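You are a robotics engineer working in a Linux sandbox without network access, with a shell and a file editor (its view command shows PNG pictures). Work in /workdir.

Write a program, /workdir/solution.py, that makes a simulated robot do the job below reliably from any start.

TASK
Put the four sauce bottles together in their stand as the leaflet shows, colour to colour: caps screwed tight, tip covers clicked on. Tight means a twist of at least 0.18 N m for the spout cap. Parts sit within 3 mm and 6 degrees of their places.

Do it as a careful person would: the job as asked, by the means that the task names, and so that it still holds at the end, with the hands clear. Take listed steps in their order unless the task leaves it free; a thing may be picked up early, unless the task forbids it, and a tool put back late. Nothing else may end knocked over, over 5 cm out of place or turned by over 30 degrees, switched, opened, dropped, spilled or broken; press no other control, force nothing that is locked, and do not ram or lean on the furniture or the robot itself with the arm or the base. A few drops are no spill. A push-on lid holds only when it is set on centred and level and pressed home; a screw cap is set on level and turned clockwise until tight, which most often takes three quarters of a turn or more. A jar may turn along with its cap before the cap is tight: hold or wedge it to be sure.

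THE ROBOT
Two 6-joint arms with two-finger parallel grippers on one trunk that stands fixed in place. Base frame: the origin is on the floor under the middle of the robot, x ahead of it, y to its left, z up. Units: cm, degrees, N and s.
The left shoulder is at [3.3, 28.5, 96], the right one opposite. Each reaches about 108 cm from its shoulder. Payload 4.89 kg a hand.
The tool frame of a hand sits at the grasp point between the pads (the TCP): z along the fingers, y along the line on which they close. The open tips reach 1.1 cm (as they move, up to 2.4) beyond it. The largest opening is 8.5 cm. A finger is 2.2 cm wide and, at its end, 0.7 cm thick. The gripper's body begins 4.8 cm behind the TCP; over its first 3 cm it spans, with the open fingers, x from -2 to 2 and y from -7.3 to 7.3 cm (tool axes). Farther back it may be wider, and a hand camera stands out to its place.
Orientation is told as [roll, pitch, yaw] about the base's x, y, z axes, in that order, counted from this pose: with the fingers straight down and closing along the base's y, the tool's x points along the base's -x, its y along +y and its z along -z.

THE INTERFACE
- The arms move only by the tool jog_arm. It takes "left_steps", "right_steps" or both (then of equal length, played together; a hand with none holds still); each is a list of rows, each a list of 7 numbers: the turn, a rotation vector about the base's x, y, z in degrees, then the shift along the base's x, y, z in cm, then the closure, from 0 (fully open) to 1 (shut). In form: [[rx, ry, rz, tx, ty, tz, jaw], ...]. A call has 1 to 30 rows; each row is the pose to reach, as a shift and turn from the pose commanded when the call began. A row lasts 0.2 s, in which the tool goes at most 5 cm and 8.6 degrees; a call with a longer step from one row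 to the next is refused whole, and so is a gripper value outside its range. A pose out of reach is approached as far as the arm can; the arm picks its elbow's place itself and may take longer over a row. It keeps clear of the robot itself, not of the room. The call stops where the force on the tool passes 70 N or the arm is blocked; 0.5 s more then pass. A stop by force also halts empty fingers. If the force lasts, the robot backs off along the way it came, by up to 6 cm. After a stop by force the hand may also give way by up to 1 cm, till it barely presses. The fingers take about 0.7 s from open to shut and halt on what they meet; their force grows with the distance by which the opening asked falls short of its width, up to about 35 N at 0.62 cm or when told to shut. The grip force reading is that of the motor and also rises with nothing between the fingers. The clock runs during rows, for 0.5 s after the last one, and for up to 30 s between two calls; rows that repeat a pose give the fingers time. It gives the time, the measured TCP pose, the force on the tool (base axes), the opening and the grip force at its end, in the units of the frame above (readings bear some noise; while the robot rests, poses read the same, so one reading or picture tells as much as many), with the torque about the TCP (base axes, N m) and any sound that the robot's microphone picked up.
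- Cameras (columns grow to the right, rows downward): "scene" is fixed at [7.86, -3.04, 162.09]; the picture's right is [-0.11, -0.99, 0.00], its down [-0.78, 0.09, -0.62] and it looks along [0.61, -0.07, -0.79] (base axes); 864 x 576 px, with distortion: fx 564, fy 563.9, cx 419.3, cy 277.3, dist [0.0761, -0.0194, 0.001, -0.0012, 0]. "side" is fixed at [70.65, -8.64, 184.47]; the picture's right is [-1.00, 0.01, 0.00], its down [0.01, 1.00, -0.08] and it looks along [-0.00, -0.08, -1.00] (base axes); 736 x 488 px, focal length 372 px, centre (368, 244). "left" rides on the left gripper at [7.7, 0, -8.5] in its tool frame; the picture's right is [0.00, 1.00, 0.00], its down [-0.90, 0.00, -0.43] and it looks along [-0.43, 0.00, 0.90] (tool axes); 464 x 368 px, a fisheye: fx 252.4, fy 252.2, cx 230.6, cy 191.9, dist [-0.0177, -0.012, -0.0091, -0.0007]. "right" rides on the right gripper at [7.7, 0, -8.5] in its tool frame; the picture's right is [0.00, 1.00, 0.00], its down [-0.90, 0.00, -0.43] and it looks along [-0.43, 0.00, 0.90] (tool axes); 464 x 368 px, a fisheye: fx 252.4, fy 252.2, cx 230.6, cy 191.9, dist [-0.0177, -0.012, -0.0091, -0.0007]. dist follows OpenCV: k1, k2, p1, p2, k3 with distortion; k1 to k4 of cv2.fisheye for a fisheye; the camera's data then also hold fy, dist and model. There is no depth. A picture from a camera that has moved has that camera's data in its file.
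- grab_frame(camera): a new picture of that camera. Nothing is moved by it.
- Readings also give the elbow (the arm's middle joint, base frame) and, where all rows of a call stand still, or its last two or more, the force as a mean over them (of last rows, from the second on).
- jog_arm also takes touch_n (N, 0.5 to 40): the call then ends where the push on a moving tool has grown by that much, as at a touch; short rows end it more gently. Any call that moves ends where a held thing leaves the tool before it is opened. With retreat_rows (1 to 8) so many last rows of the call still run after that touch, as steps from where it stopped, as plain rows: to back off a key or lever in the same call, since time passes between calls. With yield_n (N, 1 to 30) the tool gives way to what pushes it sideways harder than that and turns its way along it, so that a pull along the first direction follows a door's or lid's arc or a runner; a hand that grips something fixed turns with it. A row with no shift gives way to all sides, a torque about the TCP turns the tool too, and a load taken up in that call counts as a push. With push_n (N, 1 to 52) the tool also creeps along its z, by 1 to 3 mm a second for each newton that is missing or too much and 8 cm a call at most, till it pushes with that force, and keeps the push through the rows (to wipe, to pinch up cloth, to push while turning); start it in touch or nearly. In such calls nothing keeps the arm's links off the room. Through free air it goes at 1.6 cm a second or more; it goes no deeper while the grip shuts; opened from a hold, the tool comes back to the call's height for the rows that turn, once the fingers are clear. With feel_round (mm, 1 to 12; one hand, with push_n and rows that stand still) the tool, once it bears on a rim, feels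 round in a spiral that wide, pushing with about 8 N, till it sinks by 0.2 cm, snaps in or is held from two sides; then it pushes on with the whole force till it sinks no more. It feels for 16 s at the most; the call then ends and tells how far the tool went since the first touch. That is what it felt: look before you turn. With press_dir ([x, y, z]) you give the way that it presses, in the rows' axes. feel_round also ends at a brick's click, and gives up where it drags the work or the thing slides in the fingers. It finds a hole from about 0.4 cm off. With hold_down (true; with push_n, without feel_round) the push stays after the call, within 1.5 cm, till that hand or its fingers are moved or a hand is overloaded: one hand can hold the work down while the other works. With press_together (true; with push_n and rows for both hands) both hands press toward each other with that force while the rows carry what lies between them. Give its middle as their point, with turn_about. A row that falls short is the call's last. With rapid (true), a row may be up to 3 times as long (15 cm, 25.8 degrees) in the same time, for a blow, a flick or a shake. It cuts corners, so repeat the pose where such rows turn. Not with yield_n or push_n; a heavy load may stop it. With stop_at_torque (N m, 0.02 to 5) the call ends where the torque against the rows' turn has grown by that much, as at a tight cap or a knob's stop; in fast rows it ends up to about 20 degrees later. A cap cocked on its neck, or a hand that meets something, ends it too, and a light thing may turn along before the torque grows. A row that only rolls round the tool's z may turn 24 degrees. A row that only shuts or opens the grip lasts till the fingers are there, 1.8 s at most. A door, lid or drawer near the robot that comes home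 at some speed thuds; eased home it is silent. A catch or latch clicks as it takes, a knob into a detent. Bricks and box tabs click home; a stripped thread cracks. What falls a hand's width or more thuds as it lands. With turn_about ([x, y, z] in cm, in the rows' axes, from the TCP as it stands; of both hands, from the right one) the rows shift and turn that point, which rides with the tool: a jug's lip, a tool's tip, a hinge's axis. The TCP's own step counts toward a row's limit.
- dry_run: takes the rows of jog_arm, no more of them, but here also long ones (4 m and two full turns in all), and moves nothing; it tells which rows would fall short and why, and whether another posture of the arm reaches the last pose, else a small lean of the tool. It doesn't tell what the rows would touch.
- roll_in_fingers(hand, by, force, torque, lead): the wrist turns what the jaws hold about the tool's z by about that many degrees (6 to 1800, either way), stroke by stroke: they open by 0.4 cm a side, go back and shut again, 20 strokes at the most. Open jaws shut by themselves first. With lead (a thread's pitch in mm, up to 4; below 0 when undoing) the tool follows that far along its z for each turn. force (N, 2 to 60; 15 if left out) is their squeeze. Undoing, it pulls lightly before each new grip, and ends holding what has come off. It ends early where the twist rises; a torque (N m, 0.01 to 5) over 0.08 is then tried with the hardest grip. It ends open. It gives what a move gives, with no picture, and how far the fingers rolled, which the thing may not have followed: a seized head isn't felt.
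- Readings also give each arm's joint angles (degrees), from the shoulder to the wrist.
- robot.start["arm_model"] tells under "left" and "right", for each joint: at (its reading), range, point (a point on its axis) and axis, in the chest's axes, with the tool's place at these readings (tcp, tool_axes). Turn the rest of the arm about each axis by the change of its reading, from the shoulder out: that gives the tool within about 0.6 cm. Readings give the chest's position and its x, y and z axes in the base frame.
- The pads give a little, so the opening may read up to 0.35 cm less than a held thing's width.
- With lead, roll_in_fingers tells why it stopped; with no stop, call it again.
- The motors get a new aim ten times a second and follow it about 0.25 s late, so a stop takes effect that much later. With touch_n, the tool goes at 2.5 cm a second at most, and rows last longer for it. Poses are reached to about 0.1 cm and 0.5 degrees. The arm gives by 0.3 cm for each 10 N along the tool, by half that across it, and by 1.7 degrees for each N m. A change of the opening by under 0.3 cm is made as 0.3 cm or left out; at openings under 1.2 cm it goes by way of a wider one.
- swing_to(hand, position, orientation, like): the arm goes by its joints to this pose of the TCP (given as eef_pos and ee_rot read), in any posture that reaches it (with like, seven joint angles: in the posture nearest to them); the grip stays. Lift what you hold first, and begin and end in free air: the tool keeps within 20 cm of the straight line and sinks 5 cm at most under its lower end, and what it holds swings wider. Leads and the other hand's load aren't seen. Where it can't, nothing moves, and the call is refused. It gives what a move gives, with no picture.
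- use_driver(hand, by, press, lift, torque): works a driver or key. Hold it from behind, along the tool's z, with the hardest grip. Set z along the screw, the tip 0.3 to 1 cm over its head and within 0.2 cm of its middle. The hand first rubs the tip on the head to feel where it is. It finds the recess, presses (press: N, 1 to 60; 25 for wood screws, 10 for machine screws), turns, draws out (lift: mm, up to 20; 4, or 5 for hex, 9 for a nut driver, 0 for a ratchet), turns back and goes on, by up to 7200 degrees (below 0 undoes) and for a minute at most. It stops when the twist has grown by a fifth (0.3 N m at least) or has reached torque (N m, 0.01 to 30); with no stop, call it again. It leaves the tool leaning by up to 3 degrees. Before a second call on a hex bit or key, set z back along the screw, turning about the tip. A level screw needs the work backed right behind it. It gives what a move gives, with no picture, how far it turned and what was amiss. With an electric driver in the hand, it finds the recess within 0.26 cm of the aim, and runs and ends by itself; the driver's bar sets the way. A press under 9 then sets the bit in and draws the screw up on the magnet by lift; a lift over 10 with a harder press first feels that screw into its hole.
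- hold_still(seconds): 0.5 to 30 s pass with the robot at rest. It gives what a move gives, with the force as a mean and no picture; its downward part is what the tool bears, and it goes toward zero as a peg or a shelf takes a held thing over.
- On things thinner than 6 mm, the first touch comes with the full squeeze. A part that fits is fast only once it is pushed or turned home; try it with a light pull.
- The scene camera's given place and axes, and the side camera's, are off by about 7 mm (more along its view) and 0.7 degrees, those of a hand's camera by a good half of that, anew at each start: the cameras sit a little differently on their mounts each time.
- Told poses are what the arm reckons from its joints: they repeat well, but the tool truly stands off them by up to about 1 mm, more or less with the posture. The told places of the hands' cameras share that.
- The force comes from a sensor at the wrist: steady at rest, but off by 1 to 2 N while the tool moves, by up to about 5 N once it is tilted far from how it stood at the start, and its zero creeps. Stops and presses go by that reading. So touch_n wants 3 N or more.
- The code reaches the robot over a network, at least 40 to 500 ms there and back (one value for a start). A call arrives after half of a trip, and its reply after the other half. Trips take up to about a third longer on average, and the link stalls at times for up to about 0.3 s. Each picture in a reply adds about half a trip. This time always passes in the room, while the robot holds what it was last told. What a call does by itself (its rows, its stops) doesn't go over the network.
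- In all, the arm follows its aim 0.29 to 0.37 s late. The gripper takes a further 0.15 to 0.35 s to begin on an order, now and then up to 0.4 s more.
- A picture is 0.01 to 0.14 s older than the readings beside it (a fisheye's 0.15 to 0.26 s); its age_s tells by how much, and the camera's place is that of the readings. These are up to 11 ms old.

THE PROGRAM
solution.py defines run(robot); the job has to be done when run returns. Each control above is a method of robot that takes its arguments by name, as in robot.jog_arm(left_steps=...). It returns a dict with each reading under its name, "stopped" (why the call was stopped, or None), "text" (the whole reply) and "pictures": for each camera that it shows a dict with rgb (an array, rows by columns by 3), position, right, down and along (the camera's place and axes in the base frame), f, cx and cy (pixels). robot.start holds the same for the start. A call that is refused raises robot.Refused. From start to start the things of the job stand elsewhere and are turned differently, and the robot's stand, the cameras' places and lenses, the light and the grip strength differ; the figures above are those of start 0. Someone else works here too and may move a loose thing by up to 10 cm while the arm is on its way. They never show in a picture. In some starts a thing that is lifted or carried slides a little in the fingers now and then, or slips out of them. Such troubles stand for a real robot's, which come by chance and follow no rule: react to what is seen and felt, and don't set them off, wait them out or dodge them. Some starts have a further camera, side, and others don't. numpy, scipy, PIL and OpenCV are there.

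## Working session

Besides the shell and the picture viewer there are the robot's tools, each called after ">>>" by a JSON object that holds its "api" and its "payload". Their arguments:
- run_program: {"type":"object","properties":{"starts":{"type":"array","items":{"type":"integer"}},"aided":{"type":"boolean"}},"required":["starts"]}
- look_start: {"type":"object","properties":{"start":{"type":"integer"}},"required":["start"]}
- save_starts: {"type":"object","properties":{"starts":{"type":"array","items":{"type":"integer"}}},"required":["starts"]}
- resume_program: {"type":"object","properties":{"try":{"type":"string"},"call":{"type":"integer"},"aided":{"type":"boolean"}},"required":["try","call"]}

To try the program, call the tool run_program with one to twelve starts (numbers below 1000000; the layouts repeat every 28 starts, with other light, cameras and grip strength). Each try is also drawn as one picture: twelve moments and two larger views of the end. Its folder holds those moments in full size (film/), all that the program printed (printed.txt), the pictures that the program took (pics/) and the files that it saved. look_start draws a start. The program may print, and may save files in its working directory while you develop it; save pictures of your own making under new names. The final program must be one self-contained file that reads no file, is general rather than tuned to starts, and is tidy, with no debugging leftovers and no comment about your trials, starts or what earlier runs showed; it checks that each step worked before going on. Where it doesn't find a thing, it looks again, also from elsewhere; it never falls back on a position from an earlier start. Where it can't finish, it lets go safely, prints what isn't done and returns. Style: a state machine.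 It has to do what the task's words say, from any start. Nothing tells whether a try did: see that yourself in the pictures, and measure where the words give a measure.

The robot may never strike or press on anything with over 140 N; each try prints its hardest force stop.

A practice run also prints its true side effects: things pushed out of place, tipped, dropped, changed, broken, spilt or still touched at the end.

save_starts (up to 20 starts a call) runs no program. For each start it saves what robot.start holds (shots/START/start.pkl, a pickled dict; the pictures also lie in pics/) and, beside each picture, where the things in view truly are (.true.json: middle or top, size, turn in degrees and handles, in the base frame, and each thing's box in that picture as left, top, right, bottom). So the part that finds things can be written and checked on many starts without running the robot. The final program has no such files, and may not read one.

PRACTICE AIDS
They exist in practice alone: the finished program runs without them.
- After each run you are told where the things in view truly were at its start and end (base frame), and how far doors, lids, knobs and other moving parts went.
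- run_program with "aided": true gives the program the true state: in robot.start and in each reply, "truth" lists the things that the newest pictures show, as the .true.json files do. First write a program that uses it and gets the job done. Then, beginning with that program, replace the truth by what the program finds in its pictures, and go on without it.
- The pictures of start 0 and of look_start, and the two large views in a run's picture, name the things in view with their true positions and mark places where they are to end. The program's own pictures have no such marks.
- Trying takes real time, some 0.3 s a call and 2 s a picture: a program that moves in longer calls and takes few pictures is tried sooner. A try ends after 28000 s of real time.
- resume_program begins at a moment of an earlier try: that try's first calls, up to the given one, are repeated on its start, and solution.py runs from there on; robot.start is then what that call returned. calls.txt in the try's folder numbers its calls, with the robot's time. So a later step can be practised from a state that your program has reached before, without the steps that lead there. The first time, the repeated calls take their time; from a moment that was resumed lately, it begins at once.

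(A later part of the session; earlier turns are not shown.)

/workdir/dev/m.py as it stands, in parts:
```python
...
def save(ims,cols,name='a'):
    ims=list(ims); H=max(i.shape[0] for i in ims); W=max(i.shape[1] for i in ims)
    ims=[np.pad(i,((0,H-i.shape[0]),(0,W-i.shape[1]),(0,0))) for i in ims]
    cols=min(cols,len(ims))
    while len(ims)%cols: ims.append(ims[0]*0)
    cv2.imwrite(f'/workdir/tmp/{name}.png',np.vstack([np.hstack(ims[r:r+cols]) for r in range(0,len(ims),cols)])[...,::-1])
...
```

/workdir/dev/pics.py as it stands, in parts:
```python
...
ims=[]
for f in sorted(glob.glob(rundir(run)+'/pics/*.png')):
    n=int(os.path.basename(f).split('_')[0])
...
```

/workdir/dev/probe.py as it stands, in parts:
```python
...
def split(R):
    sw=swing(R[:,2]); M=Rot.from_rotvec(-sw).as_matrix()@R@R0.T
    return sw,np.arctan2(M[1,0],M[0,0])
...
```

>>> {"api": "run_program", "payload": {"starts": [75,76,77,78]}}

```text
start 75: the program ran to its end; ended at 1681 s after 694 calls; force stops 0; side effects: none; picture: runs/051_start75/film.png
truly, at the start (base frame, cm): bottle stand middle [66.1, -7.0, 74.4], turned -44.0 degrees; chocolate bottle middle [46.4, 16.5, 79.1], turned -45.0 degrees; neck seal middle [37.5, 14.7, 73.6], turned -45.0 degrees; drip valve middle [76.5, -0.1, 73.0], turned 152.0 degrees; caramel bottle middle [63.3, 33.7, 78.5], turned -27.0 degrees; neck seal middle [43.9, 8.3, 73.6], turned -45.0 degrees; drip valve middle [86.5, -27.5, 73.6], turned -45.0 degrees; berry bottle middle [55.4, 14.5, 79.1], turned -111.0 degrees; neck seal middle [36.2, 6.9, 73.6], turned -45.0 degrees; drip valve middle [63.2, -25.5, 73.0], turned 163.0 degrees; mint bottle middle [71.3, 8.3, 78.5], turned 136.0 degrees; neck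 seal middle [43.3, 0.6, 73.6], turned -45.0 degrees; drip valve middle [94.9, -46.1, 73.0], turned -64.0 degrees; spout cap middle [95.3, -18.7, 75.3], turned -45.0 degrees; tip cover middle [78.3, -44.6, 72.7], turned -81.0 degrees; spout cap middle [64.7, -35.6, 74.2], turned -70.0 degrees
truly, at the end (base frame, cm): bottle stand middle [66.1, -7.0, 74.4], turned -44.0 degrees; chocolate bottle middle [59.1, 1.0, 79.5], turned -135.0 degrees; neck seal middle [59.0, 1.0, 84.4], turned 118.0 degrees; drip valve middle [69.2, -8.9, 86.3], turned 60.0 degrees; caramel bottle middle [64.1, -4.0, 79.5], turned -126.0 degrees; neck seal middle [69.2, -8.9, 84.4], turned 101.0 degrees; drip valve middle [59.1, 1.1, 86.3], turned -108.0 degrees; berry bottle middle [69.2, -8.9, 79.5], turned 139.0 degrees; neck seal middle [64.2, -4.0, 84.4], turned 83.0 degrees; drip valve middle [64.1, -4.0, 86.3], turned 68.0 degrees; mint bottle middle [74.3, -13.7, 79.5], turned 25.0 degrees; neck seal middle [74.3, -13.7, 84.4], turned -82.0 degrees; drip valve middle [74.3, -13.6, 86.3], turned -115.0 degrees; spout cap middle [59.1, 1.0, 87.4], turned -180.0 degrees; tip cover middle [59.1, 1.0, 90.2], turned -139.0 degrees; spout cap middle [64.1, -4.0, 87.4], turned 36.0 degrees
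The brown cap is tight at 0.34 N m.
The yellow cap is tight at 0.34 N m.
The red cap is tight at 0.34 N m.
The green cap is tight at 0.34 N m.
All four bottles are put together.

start 76: the program ran to its end; ended at 1763 s after 752 calls; force stops 0; side effects: none; picture: runs/051_start76/film.png
truly, at the start (base frame, cm): bottle stand middle [69.5, 3.6, 74.4], turned -45.0 degrees; chocolate bottle middle [50.9, 27.7, 79.1], turned -44.0 degrees; neck seal middle [42.1, 25.7, 73.6], turned -44.0 degrees; drip valve middle [66.0, -20.7, 73.0], turned -101.0 degrees; caramel bottle middle [58.0, 21.3, 79.1], turned 102.0 degrees; neck seal middle [48.6, 19.5, 73.6], turned -44.0 degrees; drip valve middle [90.0, -16.9, 73.6], turned -45.0 degrees; berry bottle middle [75.6, 16.6, 78.5], turned 41.0 degrees; neck seal middle [40.8, 17.9, 73.6], turned -44.0 degrees; drip valve middle [80.2, -33.9, 73.0], turned 89.0 degrees; mint bottle middle [58.5, -7.8, 78.5], turned 6.0 degrees; neck seal middle [48.0, 11.7, 73.6], turned -44.0 degrees; drip valve middle [102.9, -26.5, 73.0], turned -50.0 degrees; spout cap middle [98.9, -8.1, 75.3], turned -45.0 degrees; tip cover middle [63.5, -15.5, 72.7], turned 66.0 degrees; spout cap middle [99.6, -15.9, 75.3], turned -45.0 degrees
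truly, at the end (base frame, cm): bottle stand middle [69.5, 3.6, 74.4], turned -45.0 degrees; chocolate bottle middle [62.6, 11.7, 79.5], turned -153.0 degrees; neck seal middle [62.6, 11.6, 84.4], turned 128.0 degrees; drip valve middle [72.6, 1.7, 86.3], turned 67.0 degrees; caramel bottle middle [67.7, 6.7, 79.5], turned -1.0 degrees; neck seal middle [72.6, 1.7, 84.4], turned 110.0 degrees; drip valve middle [67.7, 6.7, 86.3], turned -30.0 degrees; berry bottle middle [72.6, 1.7, 79.5], turned -30.0 degrees; neck seal middle [67.7, 6.7, 84.4], turned 111.0 degrees; drip valve middle [62.7, 11.6, 86.3], turned 130.0 degrees; mint bottle middle [77.6, -3.4, 79.5], turned -93.0 degrees; neck seal middle [77.7, -3.4, 84.4], turned -70.0 degrees; drip valve middle [77.6, -3.4, 86.3], turned -25.0 degrees; spout cap middle [62.6, 11.7, 87.4], turned 162.0 degrees; tip cover middle [62.6, 11.7, 90.2], turned -154.0 degrees; spout cap middle [67.7, 6.7, 87.4], turned 144.0 degrees
Setback in pick_up: the fingers have closed to 0.0 cm on the blue valve.
The brown cap is tight at 0.36 N m.
The yellow cap is tight at 0.34 N m.
The red cap is tight at 0.34 N m.
The green cap is tight at 0.36 N m.
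All four bottles are put together.

start 77: the program ran to its end; ended at 1858 s after 877 calls; force stops 0; side effects: none; picture: runs/051_start77/film.png
truly, at the start (base frame, cm): bottle stand middle [73.0, 0.1, 74.4], turned -45.0 degrees; chocolate bottle middle [54.0, 24.8, 79.1], turned -45.0 degrees; neck seal middle [45.1, 23.0, 73.6], turned -45.0 degrees; drip valve middle [76.2, 13.7, 73.0], turned -91.0 degrees; caramel bottle middle [56.0, 33.4, 79.1], turned -45.0 degrees; neck seal middle [51.5, 16.7, 73.6], turned -45.0 degrees; drip valve middle [93.0, -20.7, 73.6], turned -45.0 degrees; berry bottle middle [53.6, -1.2, 78.5], turned 59.0 degrees; neck seal middle [43.7, 15.3, 73.6], turned -45.0 degrees; drip valve middle [89.9, 5.7, 73.0], turned 7.0 degrees; mint bottle middle [65.7, 40.8, 78.5], turned 31.0 degrees; neck seal middle [50.8, 8.9, 73.6], turned -45.0 degrees; drip valve middle [93.3, -27.4, 73.6], turned -45.0 degrees; spout cap middle [94.6, -39.4, 73.7], turned 138.0 degrees; tip cover middle [83.8, 4.1, 72.7], turned -134.0 degrees; spout cap middle [108.4, -31.7, 74.2], turned 106.0 degrees
truly, at the end (base frame, cm): bottle stand middle [73.0, 0.1, 74.4], turned -45.0 degrees; chocolate bottle middle [66.1, 8.2, 79.5], turned 163.0 degrees; neck seal middle [66.1, 8.1, 84.4], turned 72.0 degrees; drip valve middle [76.2, -1.9, 86.3], turned 179.0 degrees; caramel bottle middle [71.1, 3.2, 79.5], turned -103.0 degrees; neck seal middle [76.2, -1.9, 84.4], turned 86.0 degrees; drip valve middle [71.1, 3.1, 86.3], turned -103.0 degrees; berry bottle middle [76.2, -1.9, 79.5], turned -62.0 degrees; neck seal middle [71.2, 3.2, 84.4], turned 122.0 degrees; drip valve middle [81.2, -6.9, 86.3], turned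 -104.0 degrees; mint bottle middle [81.2, -6.8, 79.5], turned -121.0 degrees; neck seal middle [81.3, -6.8, 84.4], turned -83.0 degrees; drip valve middle [66.1, 8.2, 86.3], turned -154.0 degrees; spout cap middle [66.1, 8.2, 87.4], turned -178.0 degrees; tip cover middle [66.1, 8.2, 90.2], turned -152.0 degrees; spout cap middle [71.1, 3.2, 87.4], turned -70.0 degrees
Setback in set_on: the yellow cap does not go into its seat.
The brown cap is tight at 0.39 N m.
The yellow cap is tight at 0.39 N m.
The red cap is tight at 0.36 N m.
The green cap is tight at 0.43 N m.
Setback in pick_up: the right arm has no free way.
All four bottles are put together.

start 78: the program ran to its end; ended at 1588 s after 680 calls; force stops 0; side effects: none; picture: runs/051_start78/film.png
truly, at the start (base frame, cm): bottle stand middle [65.7, -5.6, 74.4], turned -43.0 degrees; chocolate bottle middle [46.9, 17.7, 79.1], turned -45.0 degrees; neck seal middle [38.0, 16.0, 73.6], turned -45.0 degrees; drip valve middle [62.7, -17.9, 73.0], turned 155.0 degrees; caramel bottle middle [66.1, 9.6, 78.5], turned -87.0 degrees; neck seal middle [44.4, 9.6, 73.6], turned -45.0 degrees; drip valve middle [86.4, -25.1, 73.6], turned -42.0 degrees; berry bottle middle [45.8, -7.7, 78.5], turned 132.0 degrees; neck seal middle [36.6, 8.2, 73.6], turned -45.0 degrees; drip valve middle [63.9, -32.1, 73.0], turned 78.0 degrees; mint bottle middle [59.2, 36.2, 78.5], turned 140.0 degrees; neck seal middle [43.7, 1.8, 73.6], turned -45.0 degrees; drip valve middle [104.3, -35.6, 73.0], turned -109.0 degrees; spout cap middle [81.2, -1.3, 73.7], turned 138.0 degrees; tip cover middle [71.1, -36.6, 72.7], turned 105.0 degrees; spout cap middle [95.9, -23.6, 75.3], turned -42.0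 degrees
truly, at the end (base frame, cm): bottle stand middle [65.7, -5.6, 74.4], turned -43.0 degrees; chocolate bottle middle [58.5, 2.3, 79.5], turned -149.0 degrees; neck seal middle [63.7, -2.6, 84.4], turned 112.0 degrees; drip valve middle [63.7, -2.5, 86.3], turned 89.0 degrees; caramel bottle middle [63.7, -2.5, 79.5], turned 173.0 degrees; neck seal middle [74.0, -12.3, 84.4], turned 116.0 degrees; drip valve middle [58.6, 2.4, 86.3], turned -119.0 degrees; berry bottle middle [68.9, -7.5, 79.5], turned 53.0 degrees; neck seal middle [69.0, -7.6, 84.4], turned 131.0 degrees; drip valve middle [68.9, -7.6, 86.3], turned 26.0 degrees; mint bottle middle [74.0, -12.3, 79.5], turned 75.0 degrees; neck seal middle [58.5, 2.3, 84.4], turned -73.0 degrees; drip valve middle [74.0, -12.3, 86.3], turned -172.0 degrees; spout cap middle [58.5, 2.3, 87.4], turned 138.0 degrees; tip cover middle [58.5, 2.3, 90.2], turned -167.0 degrees; spout cap middle [63.7, -2.5, 87.4], turned -74.0 degrees
The brown cap is tight at 0.39 N m.
The yellow cap is tight at 0.45 N m.
The red cap is tight at 0.41 N m.
The green cap is tight at 0.41 N m.
All four bottles are put together.
```

```bash
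cd /workdir/dev; ls ../runs/051_start75 ../runs/051_start75/film; cat > ends.py <<'E'
"ends.py RUN...: the last film views of runs"
from m import *
ims=[]
for R in sys.argv[1:]:
    for d in sorted(glob.glob(f'/workdir/runs/{R}*')):
        im=cv2.imread(d+'/film.png')[...,::-1]; h,w=im.shape[:2]
        if not ims: print(im.shape)
        ims.append(im)
save(ims[:1],1)
E
./py ends.py 051
```

```text
../runs/051_start75:
calls.txt
film
film.png
pics
printed.txt
solution.py

../runs/051_start75/film:
00_0s.png
01_44s.png
02_117s.png
03_179s.png
04_286s.png
05_396s.png
06_611s.png
07_846s.png
08_1045s.png
09_1220s.png
10_1508s.png
11_1681s.png
(1000, 1280, 3)
```

View /workdir/runs/051_start77/film.png

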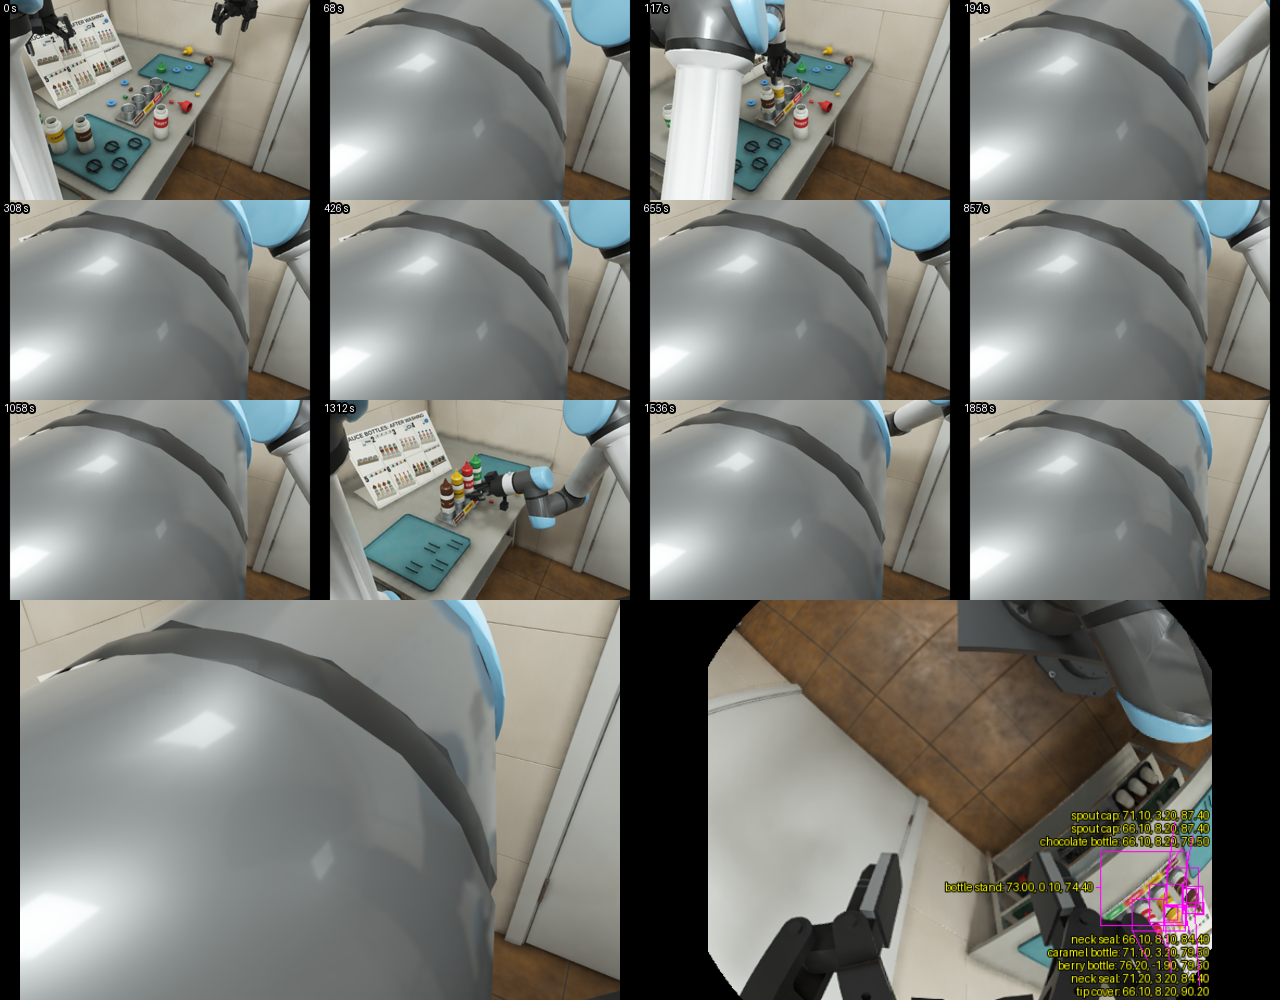

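```bash
cd /workdir/dev; cat > ends.py <<'E'
"ends.py RUN...: the last two hand pictures of runs"
from m import *
ims=[]
for R in sys.argv[1:]:
    for d in sorted(glob.glob(f'/workdir/runs/{R}*')):
        for f in sorted(glob.glob(d+'/pics/*.png'),key=lambda f:int(os.path.basename(f).split('_')[0]))[-2:]:
            im=cv2.imread(f)[...,::-1].copy(); im=cv2.resize(im,None,fx=.8,fy=.8,interpolation=cv2.INTER_AREA); cv2.putText(im,d[-11:]+' '+os.path.basename(f),(5,14),0,0.45,(0,255,0),1); ims.append(im)
save(ims,4)
E
./py ends.py 051; cat pics.py; ls ../runs/051_start77/pics/*.png | wc -l; grep -n grab ../runs/051_start77/calls.txt | awk '{printf "%d:%s ", NR, $1}' | sed -E 's/:([0-9]+):[0-9]+/:\1/g'
```

```text
"pics.py run lo hi [scale cols]: contact sheet of a pure run's pictures"
from m import *
run=sys.argv[1]; lo,hi=int(sys.argv[2]),int(sys.argv[3]); sc=float(sys.argv[4]) if len(sys.argv)>4 else .7; cols=int(sys.argv[5]) if len(sys.argv)>5 else 10
ims=[]
for f in sorted(glob.glob(rundir(run)+'/pics/*.png')):
    n=int(os.path.basename(f).split('_')[0])
    if lo<=n<=hi:
        im=cv2.resize(cv2.imread(f)[80:300,130:330,::-1],None,fx=sc,fy=sc,interpolation=cv2.INTER_AREA if sc<1 else cv2.INTER_CUBIC); cv2.putText(im,str(n),(3,12),0,.45,(255,0,255),1); ims.append(im)
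save(ims,cols); print(len(ims))
138
1:5 2:7 3:9 4:14 5:16 6:18 7:20 8:22 9:24 10:29 11:36 12:40 13:42 14:48 15:56 16:61 17:63 18:68 19:75 20:77 21:79 22:91 23:93 24:98 25:105 26:108 27:110 28:116 29:129 30:131 31:133 32:141 33:154 34:156 35:158 36:165 37:178 38:180 39:182 40:187 41:198 42:200 43:202 44:210 45:217 46:219 47:221 48:226 49:233 50:235 51:237 52:242 53:250 54:256 55:258 56:263 57:271 58:278 59:281 60:292 61:294 62:299 63:335 64:338 65:340 66:352 67:354 68:366 69:368 70:374 71:426 72:429 73:431 74:438 75:471 76:473 77:476 78:478 79:490 80:493 81:495 82:501 83:536 84:539 85:542 86:545 87:555 88:558 89:560 90:566 91:601 92:607 93:623 94:640 95:662 96:683 97:688 98:691 99:693 100:706 101:709 102:711 103:717 104:719 105:732 106:734 107:737 108:740 109:743 110:745 111:747 112:750 113:753 114:759 115:761 116:774 117:776 118:779 119:781 120:796 121:799 122:802 123:808 124:810 125:823 126:828 127:830 128:832 129:847 130:850 131:852 132:858 133:860 134:875 
```

View /workdir/tmp/a.png

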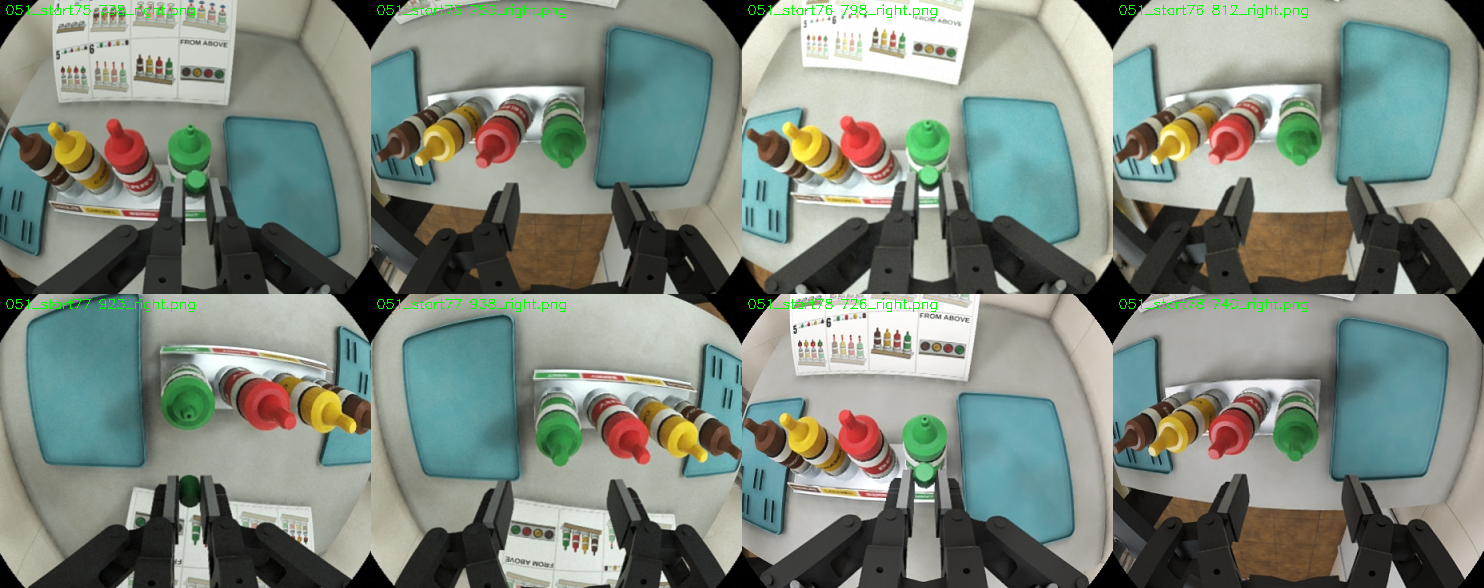

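```bash
cd /workdir/dev; ls ../runs/051_start77/pics/*.png | xargs -n1 basename | sed 's/_right.png//; s/_left.png/L/' | tr '\n' ' '; ./py pics.py 051_start77 375 560 1.0 7; cp ../tmp/a.png ../tmp/b.png;  ./py pics.py 051_start76 200 320 0.8 9
```

```text
000L 000 000_scene.png 000_side.png 006L 008L 011L 018 020 023 025 028 030 037 045 051L 053L 061L 070L 077 079 086 094 096 099 113 115 121 129 132 135 141 156 158 161 169 184 186 188 196 210 212 215 220 232 234 236 245 253 255 257 262 270 272 274 279 288 295L 297L 302L 311L 318 322 333 336 341 379 382 384 397 399 412 414 420 474 477 479 487 521 523 526 529 541 544 546 553 589 592 595 598 609 612 614 620 656 663L 679L 697L 719L 741 746 749 751 765 768 770 776 778 791 793 797 800 803 805 807 810 813 819 821 835 837 840 842 857 860 863 869 871 885 890L 892L 894L 910 913 915 921 923 938 20
26
```

View /workdir/tmp/b.png

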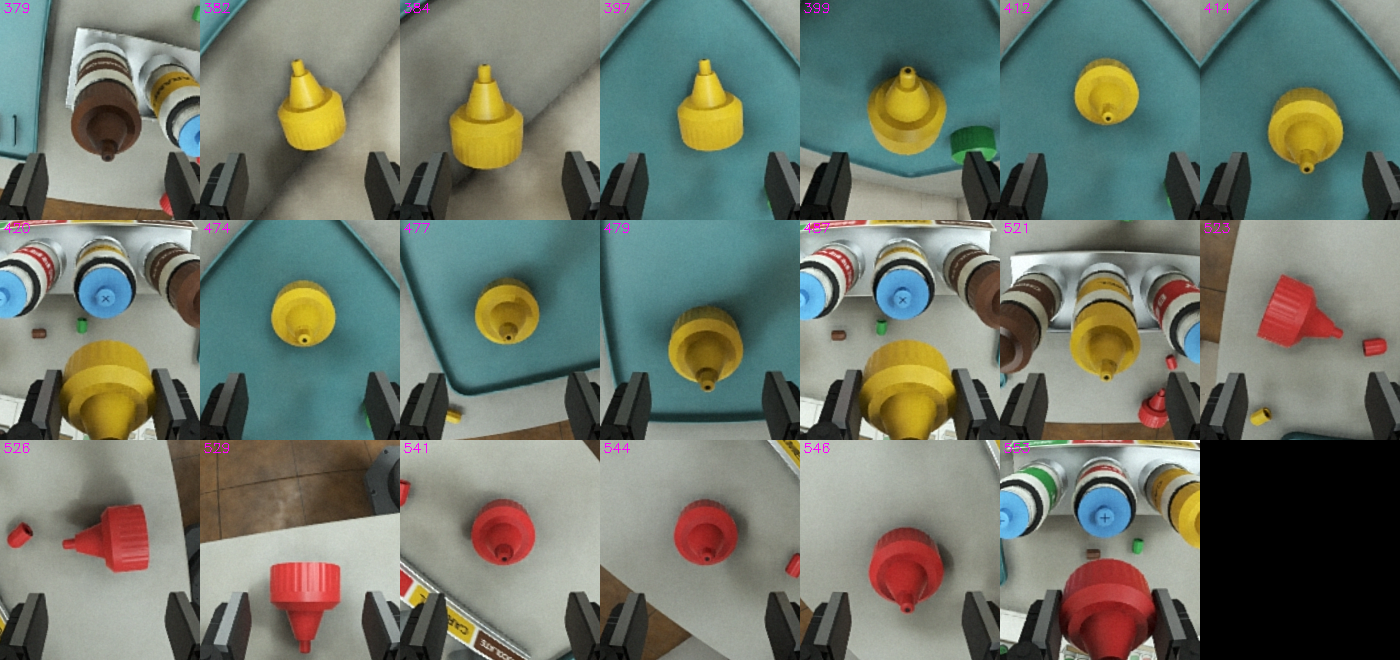

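View /workdir/tmp/a.png

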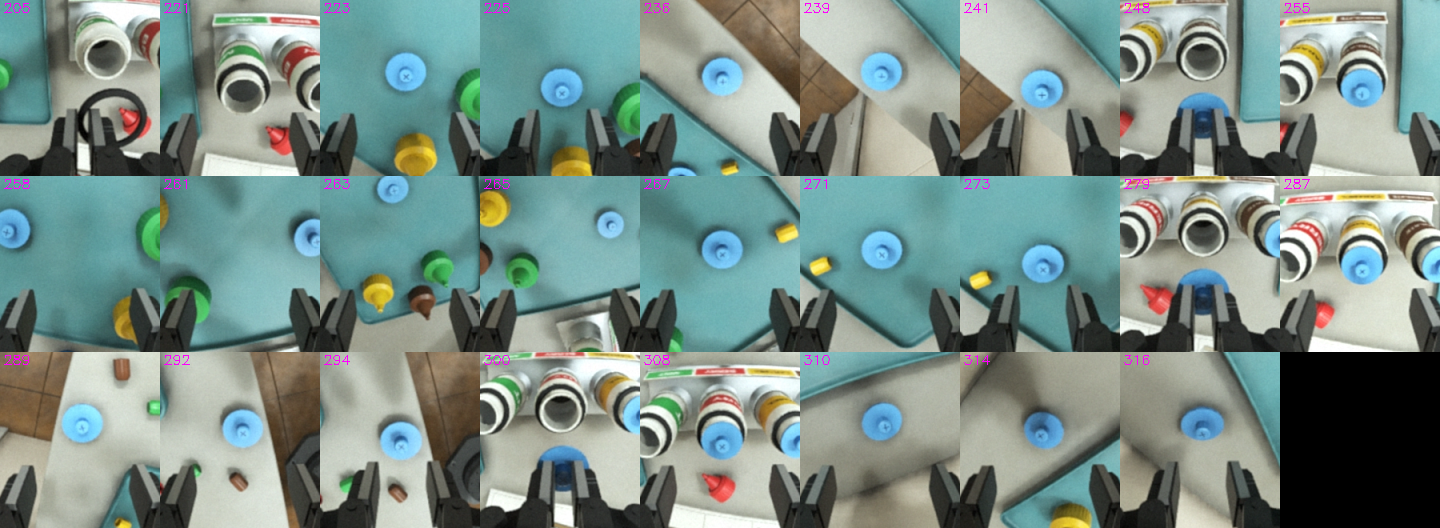

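>>> {"api": "run_program", "payload": {"starts": [79,80,81,82,83,84]}}

```text
start 79: the program ran to its end; ended at 1517 s after 618 calls; force stops 0; side effects: none; picture: runs/052_start79/film.png
truly, at the start (base frame, cm): bottle stand middle [66.0, -7.0, 74.4], turned -45.0 degrees; chocolate bottle middle [46.7, 17.4, 79.1], turned -49.0 degrees; neck seal middle [37.8, 16.3, 73.6], turned -49.0 degrees; drip valve middle [52.8, -7.7, 73.0], turned 138.0 degrees; caramel bottle middle [78.7, 3.0, 78.5], turned -160.0 degrees; neck seal middle [43.6, 9.5, 73.6], turned -49.0 degrees; drip valve middle [86.5, -27.5, 73.6], turned -45.0 degrees; berry bottle middle [56.9, 12.1, 79.1], turned 127.0 degrees; neck seal middle [35.8, 8.6, 73.6], turned -49.0 degrees; drip valve middle [59.0, -23.6, 73.0], turned -87.0 degrees; mint bottle middle [54.5, 19.8, 79.1], turned -49.0 degrees; neck seal middle [42.3, 1.7, 73.6], turned -49.0 degrees; drip valve middle [105.6, -34.8, 73.0], turned -41.0 degrees; spout cap middle [94.1, -49.0, 73.7], turned -65.0 degrees; tip cover middle [81.3, -48.1, 72.7], turned -157.0 degrees; spout cap middle [96.0, -26.5, 75.3], turned -45.0 degrees
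truly, at the end (base frame, cm): bottle stand middle [66.0, -7.0, 74.4], turned -45.0 degrees; chocolate bottle middle [59.0, 1.2, 79.5], turned -153.0 degrees; neck seal middle [58.9, 1.1, 84.4], turned 115.0 degrees; drip valve middle [63.9, -3.9, 86.3], turned 51.0 degrees; caramel bottle middle [64.0, -3.9, 79.5], turned 114.0 degrees; neck seal middle [69.1, -9.0, 84.4], turned 103.0 degrees; drip valve middle [58.9, 1.2, 86.3], turned -103.0 degrees; berry bottle middle [69.0, -9.0, 79.5], turned 24.0 degrees; neck seal middle [64.0, -3.9, 84.4], turned 121.0 degrees; drip valve middle [69.1, -9.1, 86.3], turned -163.0 degrees; mint bottle middle [74.1, -14.0, 79.5], turned 116.0 degrees; neck seal middle [74.1, -14.1, 84.4], turned -154.0 degrees; drip valve middle [74.1, -14.0, 86.3], turned 171.0 degrees; spout cap middle [59.0, 1.2, 87.4], turned -118.0 degrees; tip cover middle [81.3, -48.1, 72.7], turned -157.0 degrees; spout cap middle [64.0, -3.9, 87.4], turned -103.0 degrees
Setback in hold_bottle: the hands cannot both get at the bottle.
Setback in hold_bottle: the hands cannot both get at the bottle.
Setback in hold_bottle: the hands cannot both get at the bottle.
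Setback in hold_bottle: the hands cannot both get at the bottle.
The red cap is tight at 0.33 N m.
The green cap is tight at 0.35 N m.
Setback in hold_bottle: the hands cannot both get at the bottle.
Setback in hold_bottle: the hands cannot both get at the bottle.
Setback in hold_bottle: the hands cannot both get at the bottle.
Setback in hold_bottle: the hands cannot both get at the bottle.
Setback in hold_bottle: the hands cannot both get at the bottle.
Setback in hold_bottle: the hands cannot both get at the bottle.
Setback in hold_bottle: the hands cannot both get at the bottle.
Setback in hold_bottle: the hands cannot both get at the bottle.
Setback in hold_bottle: the hands cannot both get at the bottle.
Setback in hold_bottle: the hands cannot both get at the bottle.
Setback in hold_bottle: the hands cannot both get at the bottle.
Setback in hold_bottle: the hands cannot both get at the bottle.
Not done: tightening of the cap (brown), tightening of the cap (yellow), cover (brown), cover (yellow).

start 80: the program ran to its end; ended at 1759 s after 793 calls; force stops 0; side effects: none; picture: runs/052_start80/film.png
truly, at the start (base frame, cm): bottle stand middle [72.6, 7.0, 74.4], turned -44.0 degrees; chocolate bottle middle [54.0, 31.9, 79.1], turned -45.0 degrees; neck seal middle [45.1, 30.1, 73.6], turned -45.0 degrees; drip valve middle [67.0, -5.5, 73.0], turned 35.0 degrees; caramel bottle middle [77.9, 18.5, 78.5], turned 65.0 degrees; neck seal middle [51.5, 23.7, 73.6], turned -45.0 degrees; drip valve middle [93.5, -13.4, 73.6], turned -45.0 degrees; berry bottle middle [53.9, 4.2, 78.5], turned 168.0 degrees; neck seal middle [43.7, 22.3, 73.6], turned -45.0 degrees; drip valve middle [85.0, 12.5, 73.0], turned 126.0 degrees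; mint bottle middle [59.4, 36.9, 79.1], turned 126.0 degrees; neck seal middle [50.8, 16.0, 73.6], turned -45.0 degrees; drip valve middle [73.3, -11.4, 73.0], turned -114.0 degrees; spout cap middle [75.3, -17.5, 73.7], turned -97.0 degrees; tip cover middle [102.5, -32.9, 72.7], turned -107.0 degrees; spout cap middle [103.1, -12.3, 75.3], turned -45.0 degrees
truly, at the end (base frame, cm): bottle stand middle [72.6, 7.0, 74.4], turned -44.0 degrees; chocolate bottle middle [65.4, 15.0, 79.5], turned -45.0 degrees; neck seal middle [70.6, 9.9, 84.4], turned 104.0 degrees; drip valve middle [65.5, 15.0, 86.3], turned -40.0 degrees; caramel bottle middle [70.6, 10.0, 79.5], turned -124.0 degrees; neck seal middle [80.6, 0.1, 84.4], turned 76.0 degrees; drip valve middle [80.7, 0.1, 86.3], turned -145.0 degrees; berry bottle middle [75.7, 5.0, 79.5], turned -33.0 degrees; neck seal middle [75.7, 5.0, 84.4], turned 98.0 degrees; drip valve middle [75.6, 4.9, 86.3], turned 44.0 degrees; mint bottle middle [80.7, 0.1, 79.5], turned -93.0 degrees; neck seal middle [65.4, 15.1, 84.4], turned -49.0 degrees; drip valve middle [70.7, 10.0, 86.3], turned -143.0 degrees; spout cap middle [65.4, 15.0, 87.4], turned 102.0 degrees; tip cover middle [65.4, 15.0, 90.2], turned -155.0 degrees; spout cap middle [70.6, 10.0, 87.4], turned 102.0 degrees
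Setback in set_on: the brown bottle has slipped.
Setback in pick_up: the green cap has slipped.
The brown cap is tight at 0.33 N m.
The yellow cap is tight at 0.37 N m.
The red cap is tight at 0.36 N m.
The green cap is tight at 0.37 N m.
All four bottles are put together.

start 81: the program ran to its end; ended at 1753 s after 793 calls; force stops 0; side effects: none; picture: runs/052_start81/film.png
truly, at the start (base frame, cm): bottle stand middle [73.0, -7.0, 74.4], turned -45.0 degrees; chocolate bottle middle [54.0, 17.7, 79.1], turned -45.0 degrees; neck seal middle [45.1, 16.0, 73.6], turned -45.0 degrees; drip valve middle [74.0, -33.5, 73.0], turned -96.0 degrees; caramel bottle middle [71.4, 12.3, 78.5], turned 46.0 degrees; neck seal middle [51.5, 9.6, 73.6], turned -45.0 degrees; drip valve middle [93.5, -27.5, 73.6], turned -45.0 degrees; berry bottle middle [62.4, -16.1, 78.5], turned -119.0 degrees; neck seal middle [43.7, 8.2, 73.6], turned -45.0 degrees; drip valve middle [107.7, -38.8, 73.0], turned -144.0 degrees; mint bottle middle [70.6, 33.5, 78.5], turned -133.0 degrees; neck seal middle [50.8, 1.8, 73.6], turned -45.0 degrees; drip valve middle [93.9, -34.2, 73.6], turned -45.0 degrees; spout cap middle [88.1, -49.6, 73.7], turned -91.0 degrees; tip cover middle [71.6, -19.6, 72.7], turned -166.0 degrees; spout cap middle [101.6, -46.0, 74.2], turned 12.0 degrees
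truly, at the end (base frame, cm): bottle stand middle [73.0, -7.0, 74.4], turned -45.0 degrees; chocolate bottle middle [66.1, 1.1, 79.5], turned -157.0 degrees; neck seal middle [66.1, 1.0, 84.4], turned 97.0 degrees; drip valve middle [71.1, -4.0, 86.3], turned -174.0 degrees; caramel bottle middle [71.1, -4.0, 79.5], turned -64.0 degrees; neck seal middle [76.2, -8.9, 84.4], turned -108.0 degrees; drip valve middle [76.1, -8.8, 86.3], turned -150.0 degrees; berry bottle middle [76.1, -8.9, 79.5], turned 115.0 degrees; neck seal middle [71.0, -4.0, 84.4], turned -82.0 degrees; drip valve middle [81.1, -13.9, 86.3], turned 137.0 degrees; mint bottle middle [81.1, -13.9, 79.5], turned 112.0 degrees; neck seal middle [81.2, -14.0, 84.4], turned -81.0 degrees; drip valve middle [66.0, 1.1, 86.3], turned -131.0 degrees; spout cap middle [66.1, 1.1, 87.4], turned -26.0 degrees; tip cover middle [66.1, 1.1, 90.2], turned -145.0 degrees; spout cap middle [71.1, -4.0, 87.4], turned 132.0 degrees
The brown cap is tight at 0.36 N m.
The yellow cap is tight at 0.36 N m.
The red cap is tight at 0.34 N m.
The green cap is tight at 0.39 N m.
All four bottles are put together.

start 82: the program ran to its end; ended at 2077 s after 915 calls; force stops 2, the hardest at 90 N; side effects: none; picture: runs/052_start82/film.png
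truly, at the start (base frame, cm): bottle stand middle [76.7, 4.8, 74.4], turned -46.0 degrees; chocolate bottle middle [57.5, 28.3, 79.1], turned -45.0 degrees; neck seal middle [48.7, 26.6, 73.6], turned -45.0 degrees; drip valve middle [95.9, -41.1, 73.0], turned -66.0 degrees; caramel bottle middle [77.8, 22.4, 78.5], turned -76.0 degrees; neck seal middle [55.0, 20.2, 73.6], turned -45.0 degrees; drip valve middle [97.1, -16.9, 73.6], turned -45.0 degrees; berry bottle middle [47.1, 6.5, 78.5], turned 109.0 degrees; neck seal middle [47.2, 18.8, 73.6], turned -45.0 degrees; drip valve middle [73.8, -12.3, 73.0], turned 144.0 degrees; mint bottle middle [68.9, 27.5, 79.1], turned -43.0 degrees; neck seal middle [54.3, 12.4, 73.6], turned -45.0 degrees; drip valve middle [86.7, -29.4, 73.0], turned -131.0 degrees; spout cap middle [105.9, -8.1, 75.3], turned -45.0 degrees; tip cover middle [62.1, 1.0, 72.7], turned -28.0 degrees; spout cap middle [90.8, 5.7, 74.2], turned -42.0 degrees
truly, at the end (base frame, cm): bottle stand middle [76.7, 4.8, 74.4], turned -46.0 degrees; chocolate bottle middle [70.0, 13.0, 79.5], turned 147.0 degrees; neck seal middle [69.9, 13.0, 84.4], turned 55.0 degrees; drip valve middle [79.8, 2.7, 86.3], turned -63.0 degrees; caramel bottle middle [75.0, 7.9, 79.5], turned -67.0 degrees; neck seal middle [79.9, 2.7, 84.4], turned 124.0 degrees; drip valve middle [97.1, -16.9, 73.6], turned -45.0 degrees; berry bottle middle [79.8, 2.7, 79.5], turned -7.0 degrees; neck seal middle [75.0, 7.8, 84.4], turned 99.0 degrees; drip valve middle [70.0, 13.0, 86.3], turned 21.0 degrees; mint bottle middle [84.7, -2.3, 79.5], turned 19.0 degrees; neck seal middle [85.7, 3.1, 73.1], turned -133.0 degrees; drip valve middle [75.0, 7.9, 86.3],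 turned 134.0 degrees; spout cap middle [70.0, 13.0, 87.4], turned -172.0 degrees; tip cover middle [70.0, 13.0, 90.2], turned -155.0 degrees; spout cap middle [75.0, 7.9, 87.4], turned -122.0 degrees
Setback in set_on: the yellow bottle does not go into its seat.
Setback in hook_on: the finger in the seal has missed the bottle's rim.
Setback in set_aside: the right arm was stopped on its way: stopped in row 5 (right hand): the force on the tool passed its limit at 90 N (the readings are from after the stop); the commanded pose is now the measured one.
Setback in hook_on: the finger in the seal has missed the bottle's rim.
Setback in set_aside: the right arm was stopped on its way: stopped in row 8 (right hand): the force on the tool passed its limit at 78 N (the readings are from after the stop); the commanded pose is now the measured one.
Setback in hook_on: the finger in the seal has missed the bottle's rim.
Setback in bring: the black seal has slipped.
Setback in search: the black seal is nowhere to be seen.
Setback in search: the black seal is nowhere to be seen.
Setback in pick_up: the red cap has slipped.
The brown cap is tight at 0.37 N m.
The yellow cap is tight at 0.40 N m.
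The red cap is tight at 0.32 N m.
Not done: seal (green), valve (green), cap (green), tightening of the cap (green), cover (green).

start 83: the program ran to its end; ended at 1828 s after 818 calls; force stops 0; side effects: none; picture: runs/052_start83/film.png
truly, at the start (base frame, cm): bottle stand middle [73.0, -14.1, 74.4], turned -45.0 degrees; chocolate bottle middle [54.0, 10.7, 79.1], turned -45.0 degrees; neck seal middle [45.1, 8.9, 73.6], turned -45.0 degrees; drip valve middle [66.3, -21.7, 73.0], turned 162.0 degrees; caramel bottle middle [46.4, -11.8, 78.5], turned -12.0 degrees; neck seal middle [51.5, 2.5, 73.6], turned -45.0 degrees; drip valve middle [93.0, -34.9, 73.6], turned -46.0 degrees; berry bottle middle [58.1, -15.3, 78.5], turned -91.0 degrees; neck seal middle [43.7, 1.1, 73.6], turned -45.0 degrees; drip valve middle [83.2, -41.9, 73.6], turned 135.0 degrees; mint bottle middle [76.2, 4.5, 78.5], turned 133.0 degrees; neck seal middle [50.8, -5.2, 73.6], turned -45.0 degrees; drip valve middle [61.0, -25.3, 73.0], turned -40.0 degrees; spout cap middle [102.0, -26.2, 75.3], turned -46.0 degrees; tip cover middle [97.6, -58.1, 72.7], turned 13.0 degrees; spout cap middle [103.7, -48.9, 74.2], turned -131.0 degrees
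truly, at the end (base frame, cm): bottle stand middle [73.1, -14.1, 74.4], turned -45.0 degrees; chocolate bottle middle [66.1, -5.9, 79.5], turned -125.0 degrees; neck seal middle [66.1, -5.9, 84.4], turned -68.0 degrees; drip valve middle [71.1, -11.0, 86.3], turned 91.0 degrees; caramel bottle middle [71.1, -11.1, 79.5], turned 176.0 degrees; neck seal middle [71.0, -11.1, 84.4], turned -70.0 degrees; drip valve middle [81.2, -21.0, 86.3], turned -119.0 degrees; berry bottle middle [76.2, -16.0, 79.5], turned -96.0 degrees; neck seal middle [76.2, -16.0, 84.4], turned 98.0 degrees; drip valve middle [66.1, -5.9, 86.3], turned 65.0 degrees; mint bottle middle [81.2, -21.1, 79.5], turned -33.0 degrees; neck seal middle [81.2, -21.2, 84.4], turned 61.0 degrees; drip valve middle [76.2, -15.9, 86.3], turned -120.0 degrees; spout cap middle [66.1, -5.9, 87.4], turned 167.0 degrees; tip cover middle [66.1, -5.9, 90.2], turned -166.0 degrees; spout cap middle [71.1, -11.1, 87.4], turned 23.0 degrees
Setback in bring: the brown bottle has slipped.
Setback in bring: the red bottle has slipped.
Setback in bring: the black seal has slipped.
Setback in pick_up: the fingers have closed to 0.0 cm on the black seal.
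The brown cap is tight at 0.36 N m.
The yellow cap is tight at 0.38 N m.
The red cap is tight at 0.40 N m.
The green cap is tight at 0.36 N m.
All four bottles are put together.

start 84: the program ran to its end; ended at 1779 s after 887 calls; force stops 0; side effects: none; picture: runs/052_start84/film.png
truly, at the start (base frame, cm): bottle stand middle [66.0, -7.0, 74.4], turned -45.0 degrees; chocolate bottle middle [46.9, 17.7, 79.1], turned -45.0 degrees; neck seal middle [38.0, 16.0, 73.6], turned -45.0 degrees; drip valve middle [62.1, -25.7, 73.0], turned 165.0 degrees; caramel bottle middle [64.9, 8.7, 78.5], turned 49.0 degrees; neck seal middle [44.4, 9.6, 73.6], turned -45.0 degrees; drip valve middle [86.5, -27.5, 73.6], turned -45.0 degrees; berry bottle middle [53.5, -15.3, 78.5], turned 121.0 degrees; neck seal middle [36.6, 8.2, 73.6], turned -45.0 degrees; drip valve middle [76.3, -43.1, 73.0], turned -115.0 degrees; mint bottle middle [51.2, -5.9, 78.5], turned -128.0 degrees; neck seal middle [43.7, 1.8, 73.6], turned -45.0 degrees; drip valve middle [94.5, -45.9, 73.0], turned -3.0 degrees; spout cap middle [100.8, -42.4, 73.7], turned -49.0 degrees; tip cover middle [70.1, -36.3, 72.7], turned 132.0 degrees; spout cap middle [96.0, -26.5, 75.3], turned -45.0 degrees
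truly, at the end (base frame, cm): bottle stand middle [66.0, -7.0, 74.4], turned -45.0 degrees; chocolate bottle middle [59.0, 1.0, 79.5], turned -152.0 degrees; neck seal middle [59.0, 1.0, 84.4], turned 116.0 degrees; drip valve middle [64.2, -3.8, 86.3], turned 153.0 degrees; caramel bottle middle [64.1, -3.9, 79.5], turned -121.0 degrees; neck seal middle [69.1, -9.0, 84.4], turned 88.0 degrees; drip valve middle [59.0, 1.0, 86.3], turned -109.0 degrees; berry bottle middle [69.1, -9.0, 79.5], turned -2.0 degrees; neck seal middle [64.1, -3.9, 84.4], turned 40.0 degrees; drip valve middle [74.1, -14.0, 86.3], turned -2.0 degrees; mint bottle middle [74.1, -14.1, 79.5], turned 90.0 degrees; neck seal middle [74.2, -14.1, 84.4], turned -114.0 degrees; drip valve middle [69.1, -9.0, 86.3], turned -63.0 degrees; spout cap middle [59.0, 1.0, 87.4], turned -38.0 degrees; tip cover middle [59.0, 1.0, 90.2], turned -155.0 degrees; spout cap middle [64.1, -3.9, 87.4], turned -88.0 degrees
Setback in bring: the blue valve has slipped.
Setback in pick_up: the fingers have closed to 0.0 cm on the blue valve.
Setback in bring: the red cap has slipped.
Setback in set_on: the green cap does not go into its seat.
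The brown cap is tight at 0.41 N m.
The yellow cap is tight at 0.35 N m.
The red cap is tight at 0.36 N m.
The green cap is tight at 0.36 N m.
All four bottles are put together.
```

```bash
cd /workdir/dev; ls ../runs/052_start82/pics/*.png | xargs -n1 basename | sed 's/_right.png//; s/_left.png/L/' | tr '\n' ' '; ./py pics.py 052_start82 28 460 0.72 10; ls ../runs/052_start82/film
```

```text
000L 000 000_scene.png 000_side.png 006L 008L 011L 018 020 023 025 028 030 039 049 058L 060L 071L 140 144 146 153 162 164 167 169 176 184 186 190 192 204 208 210 216 226 228 231 237 250 252 254 261 274 276 278 280 282 289 301 303 306 308 310 318 337 341 343 351 371 374 378 384 401 404 406 417 420 424L 426L 428L 433 436 438 440 442 447L 453 455 462L 464L 466L 471 473 475 478 480 485L 490 492 497 499 504 512 514 516 523 531 534 536 542 549 551 553 564 566 571 604 612L 614L 630 633 644 646 651 686 693L 695L 704L 706L 708L 711L 713L 729 732 734 736 739 742 745 762 765 767 775 802 808L 827L 844L 862 864 871 873 887 890 892 894 896 898 909 911 919 921 936 939 941 954 956 964 966 980 68
00_0s.png
01_68s.png
02_119s.png
03_190s.png
04_314s.png
05_481s.png
06_745s.png
07_928s.png
08_1144s.png
09_1416s.png
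10_1740s.png
11_2077s.png
```

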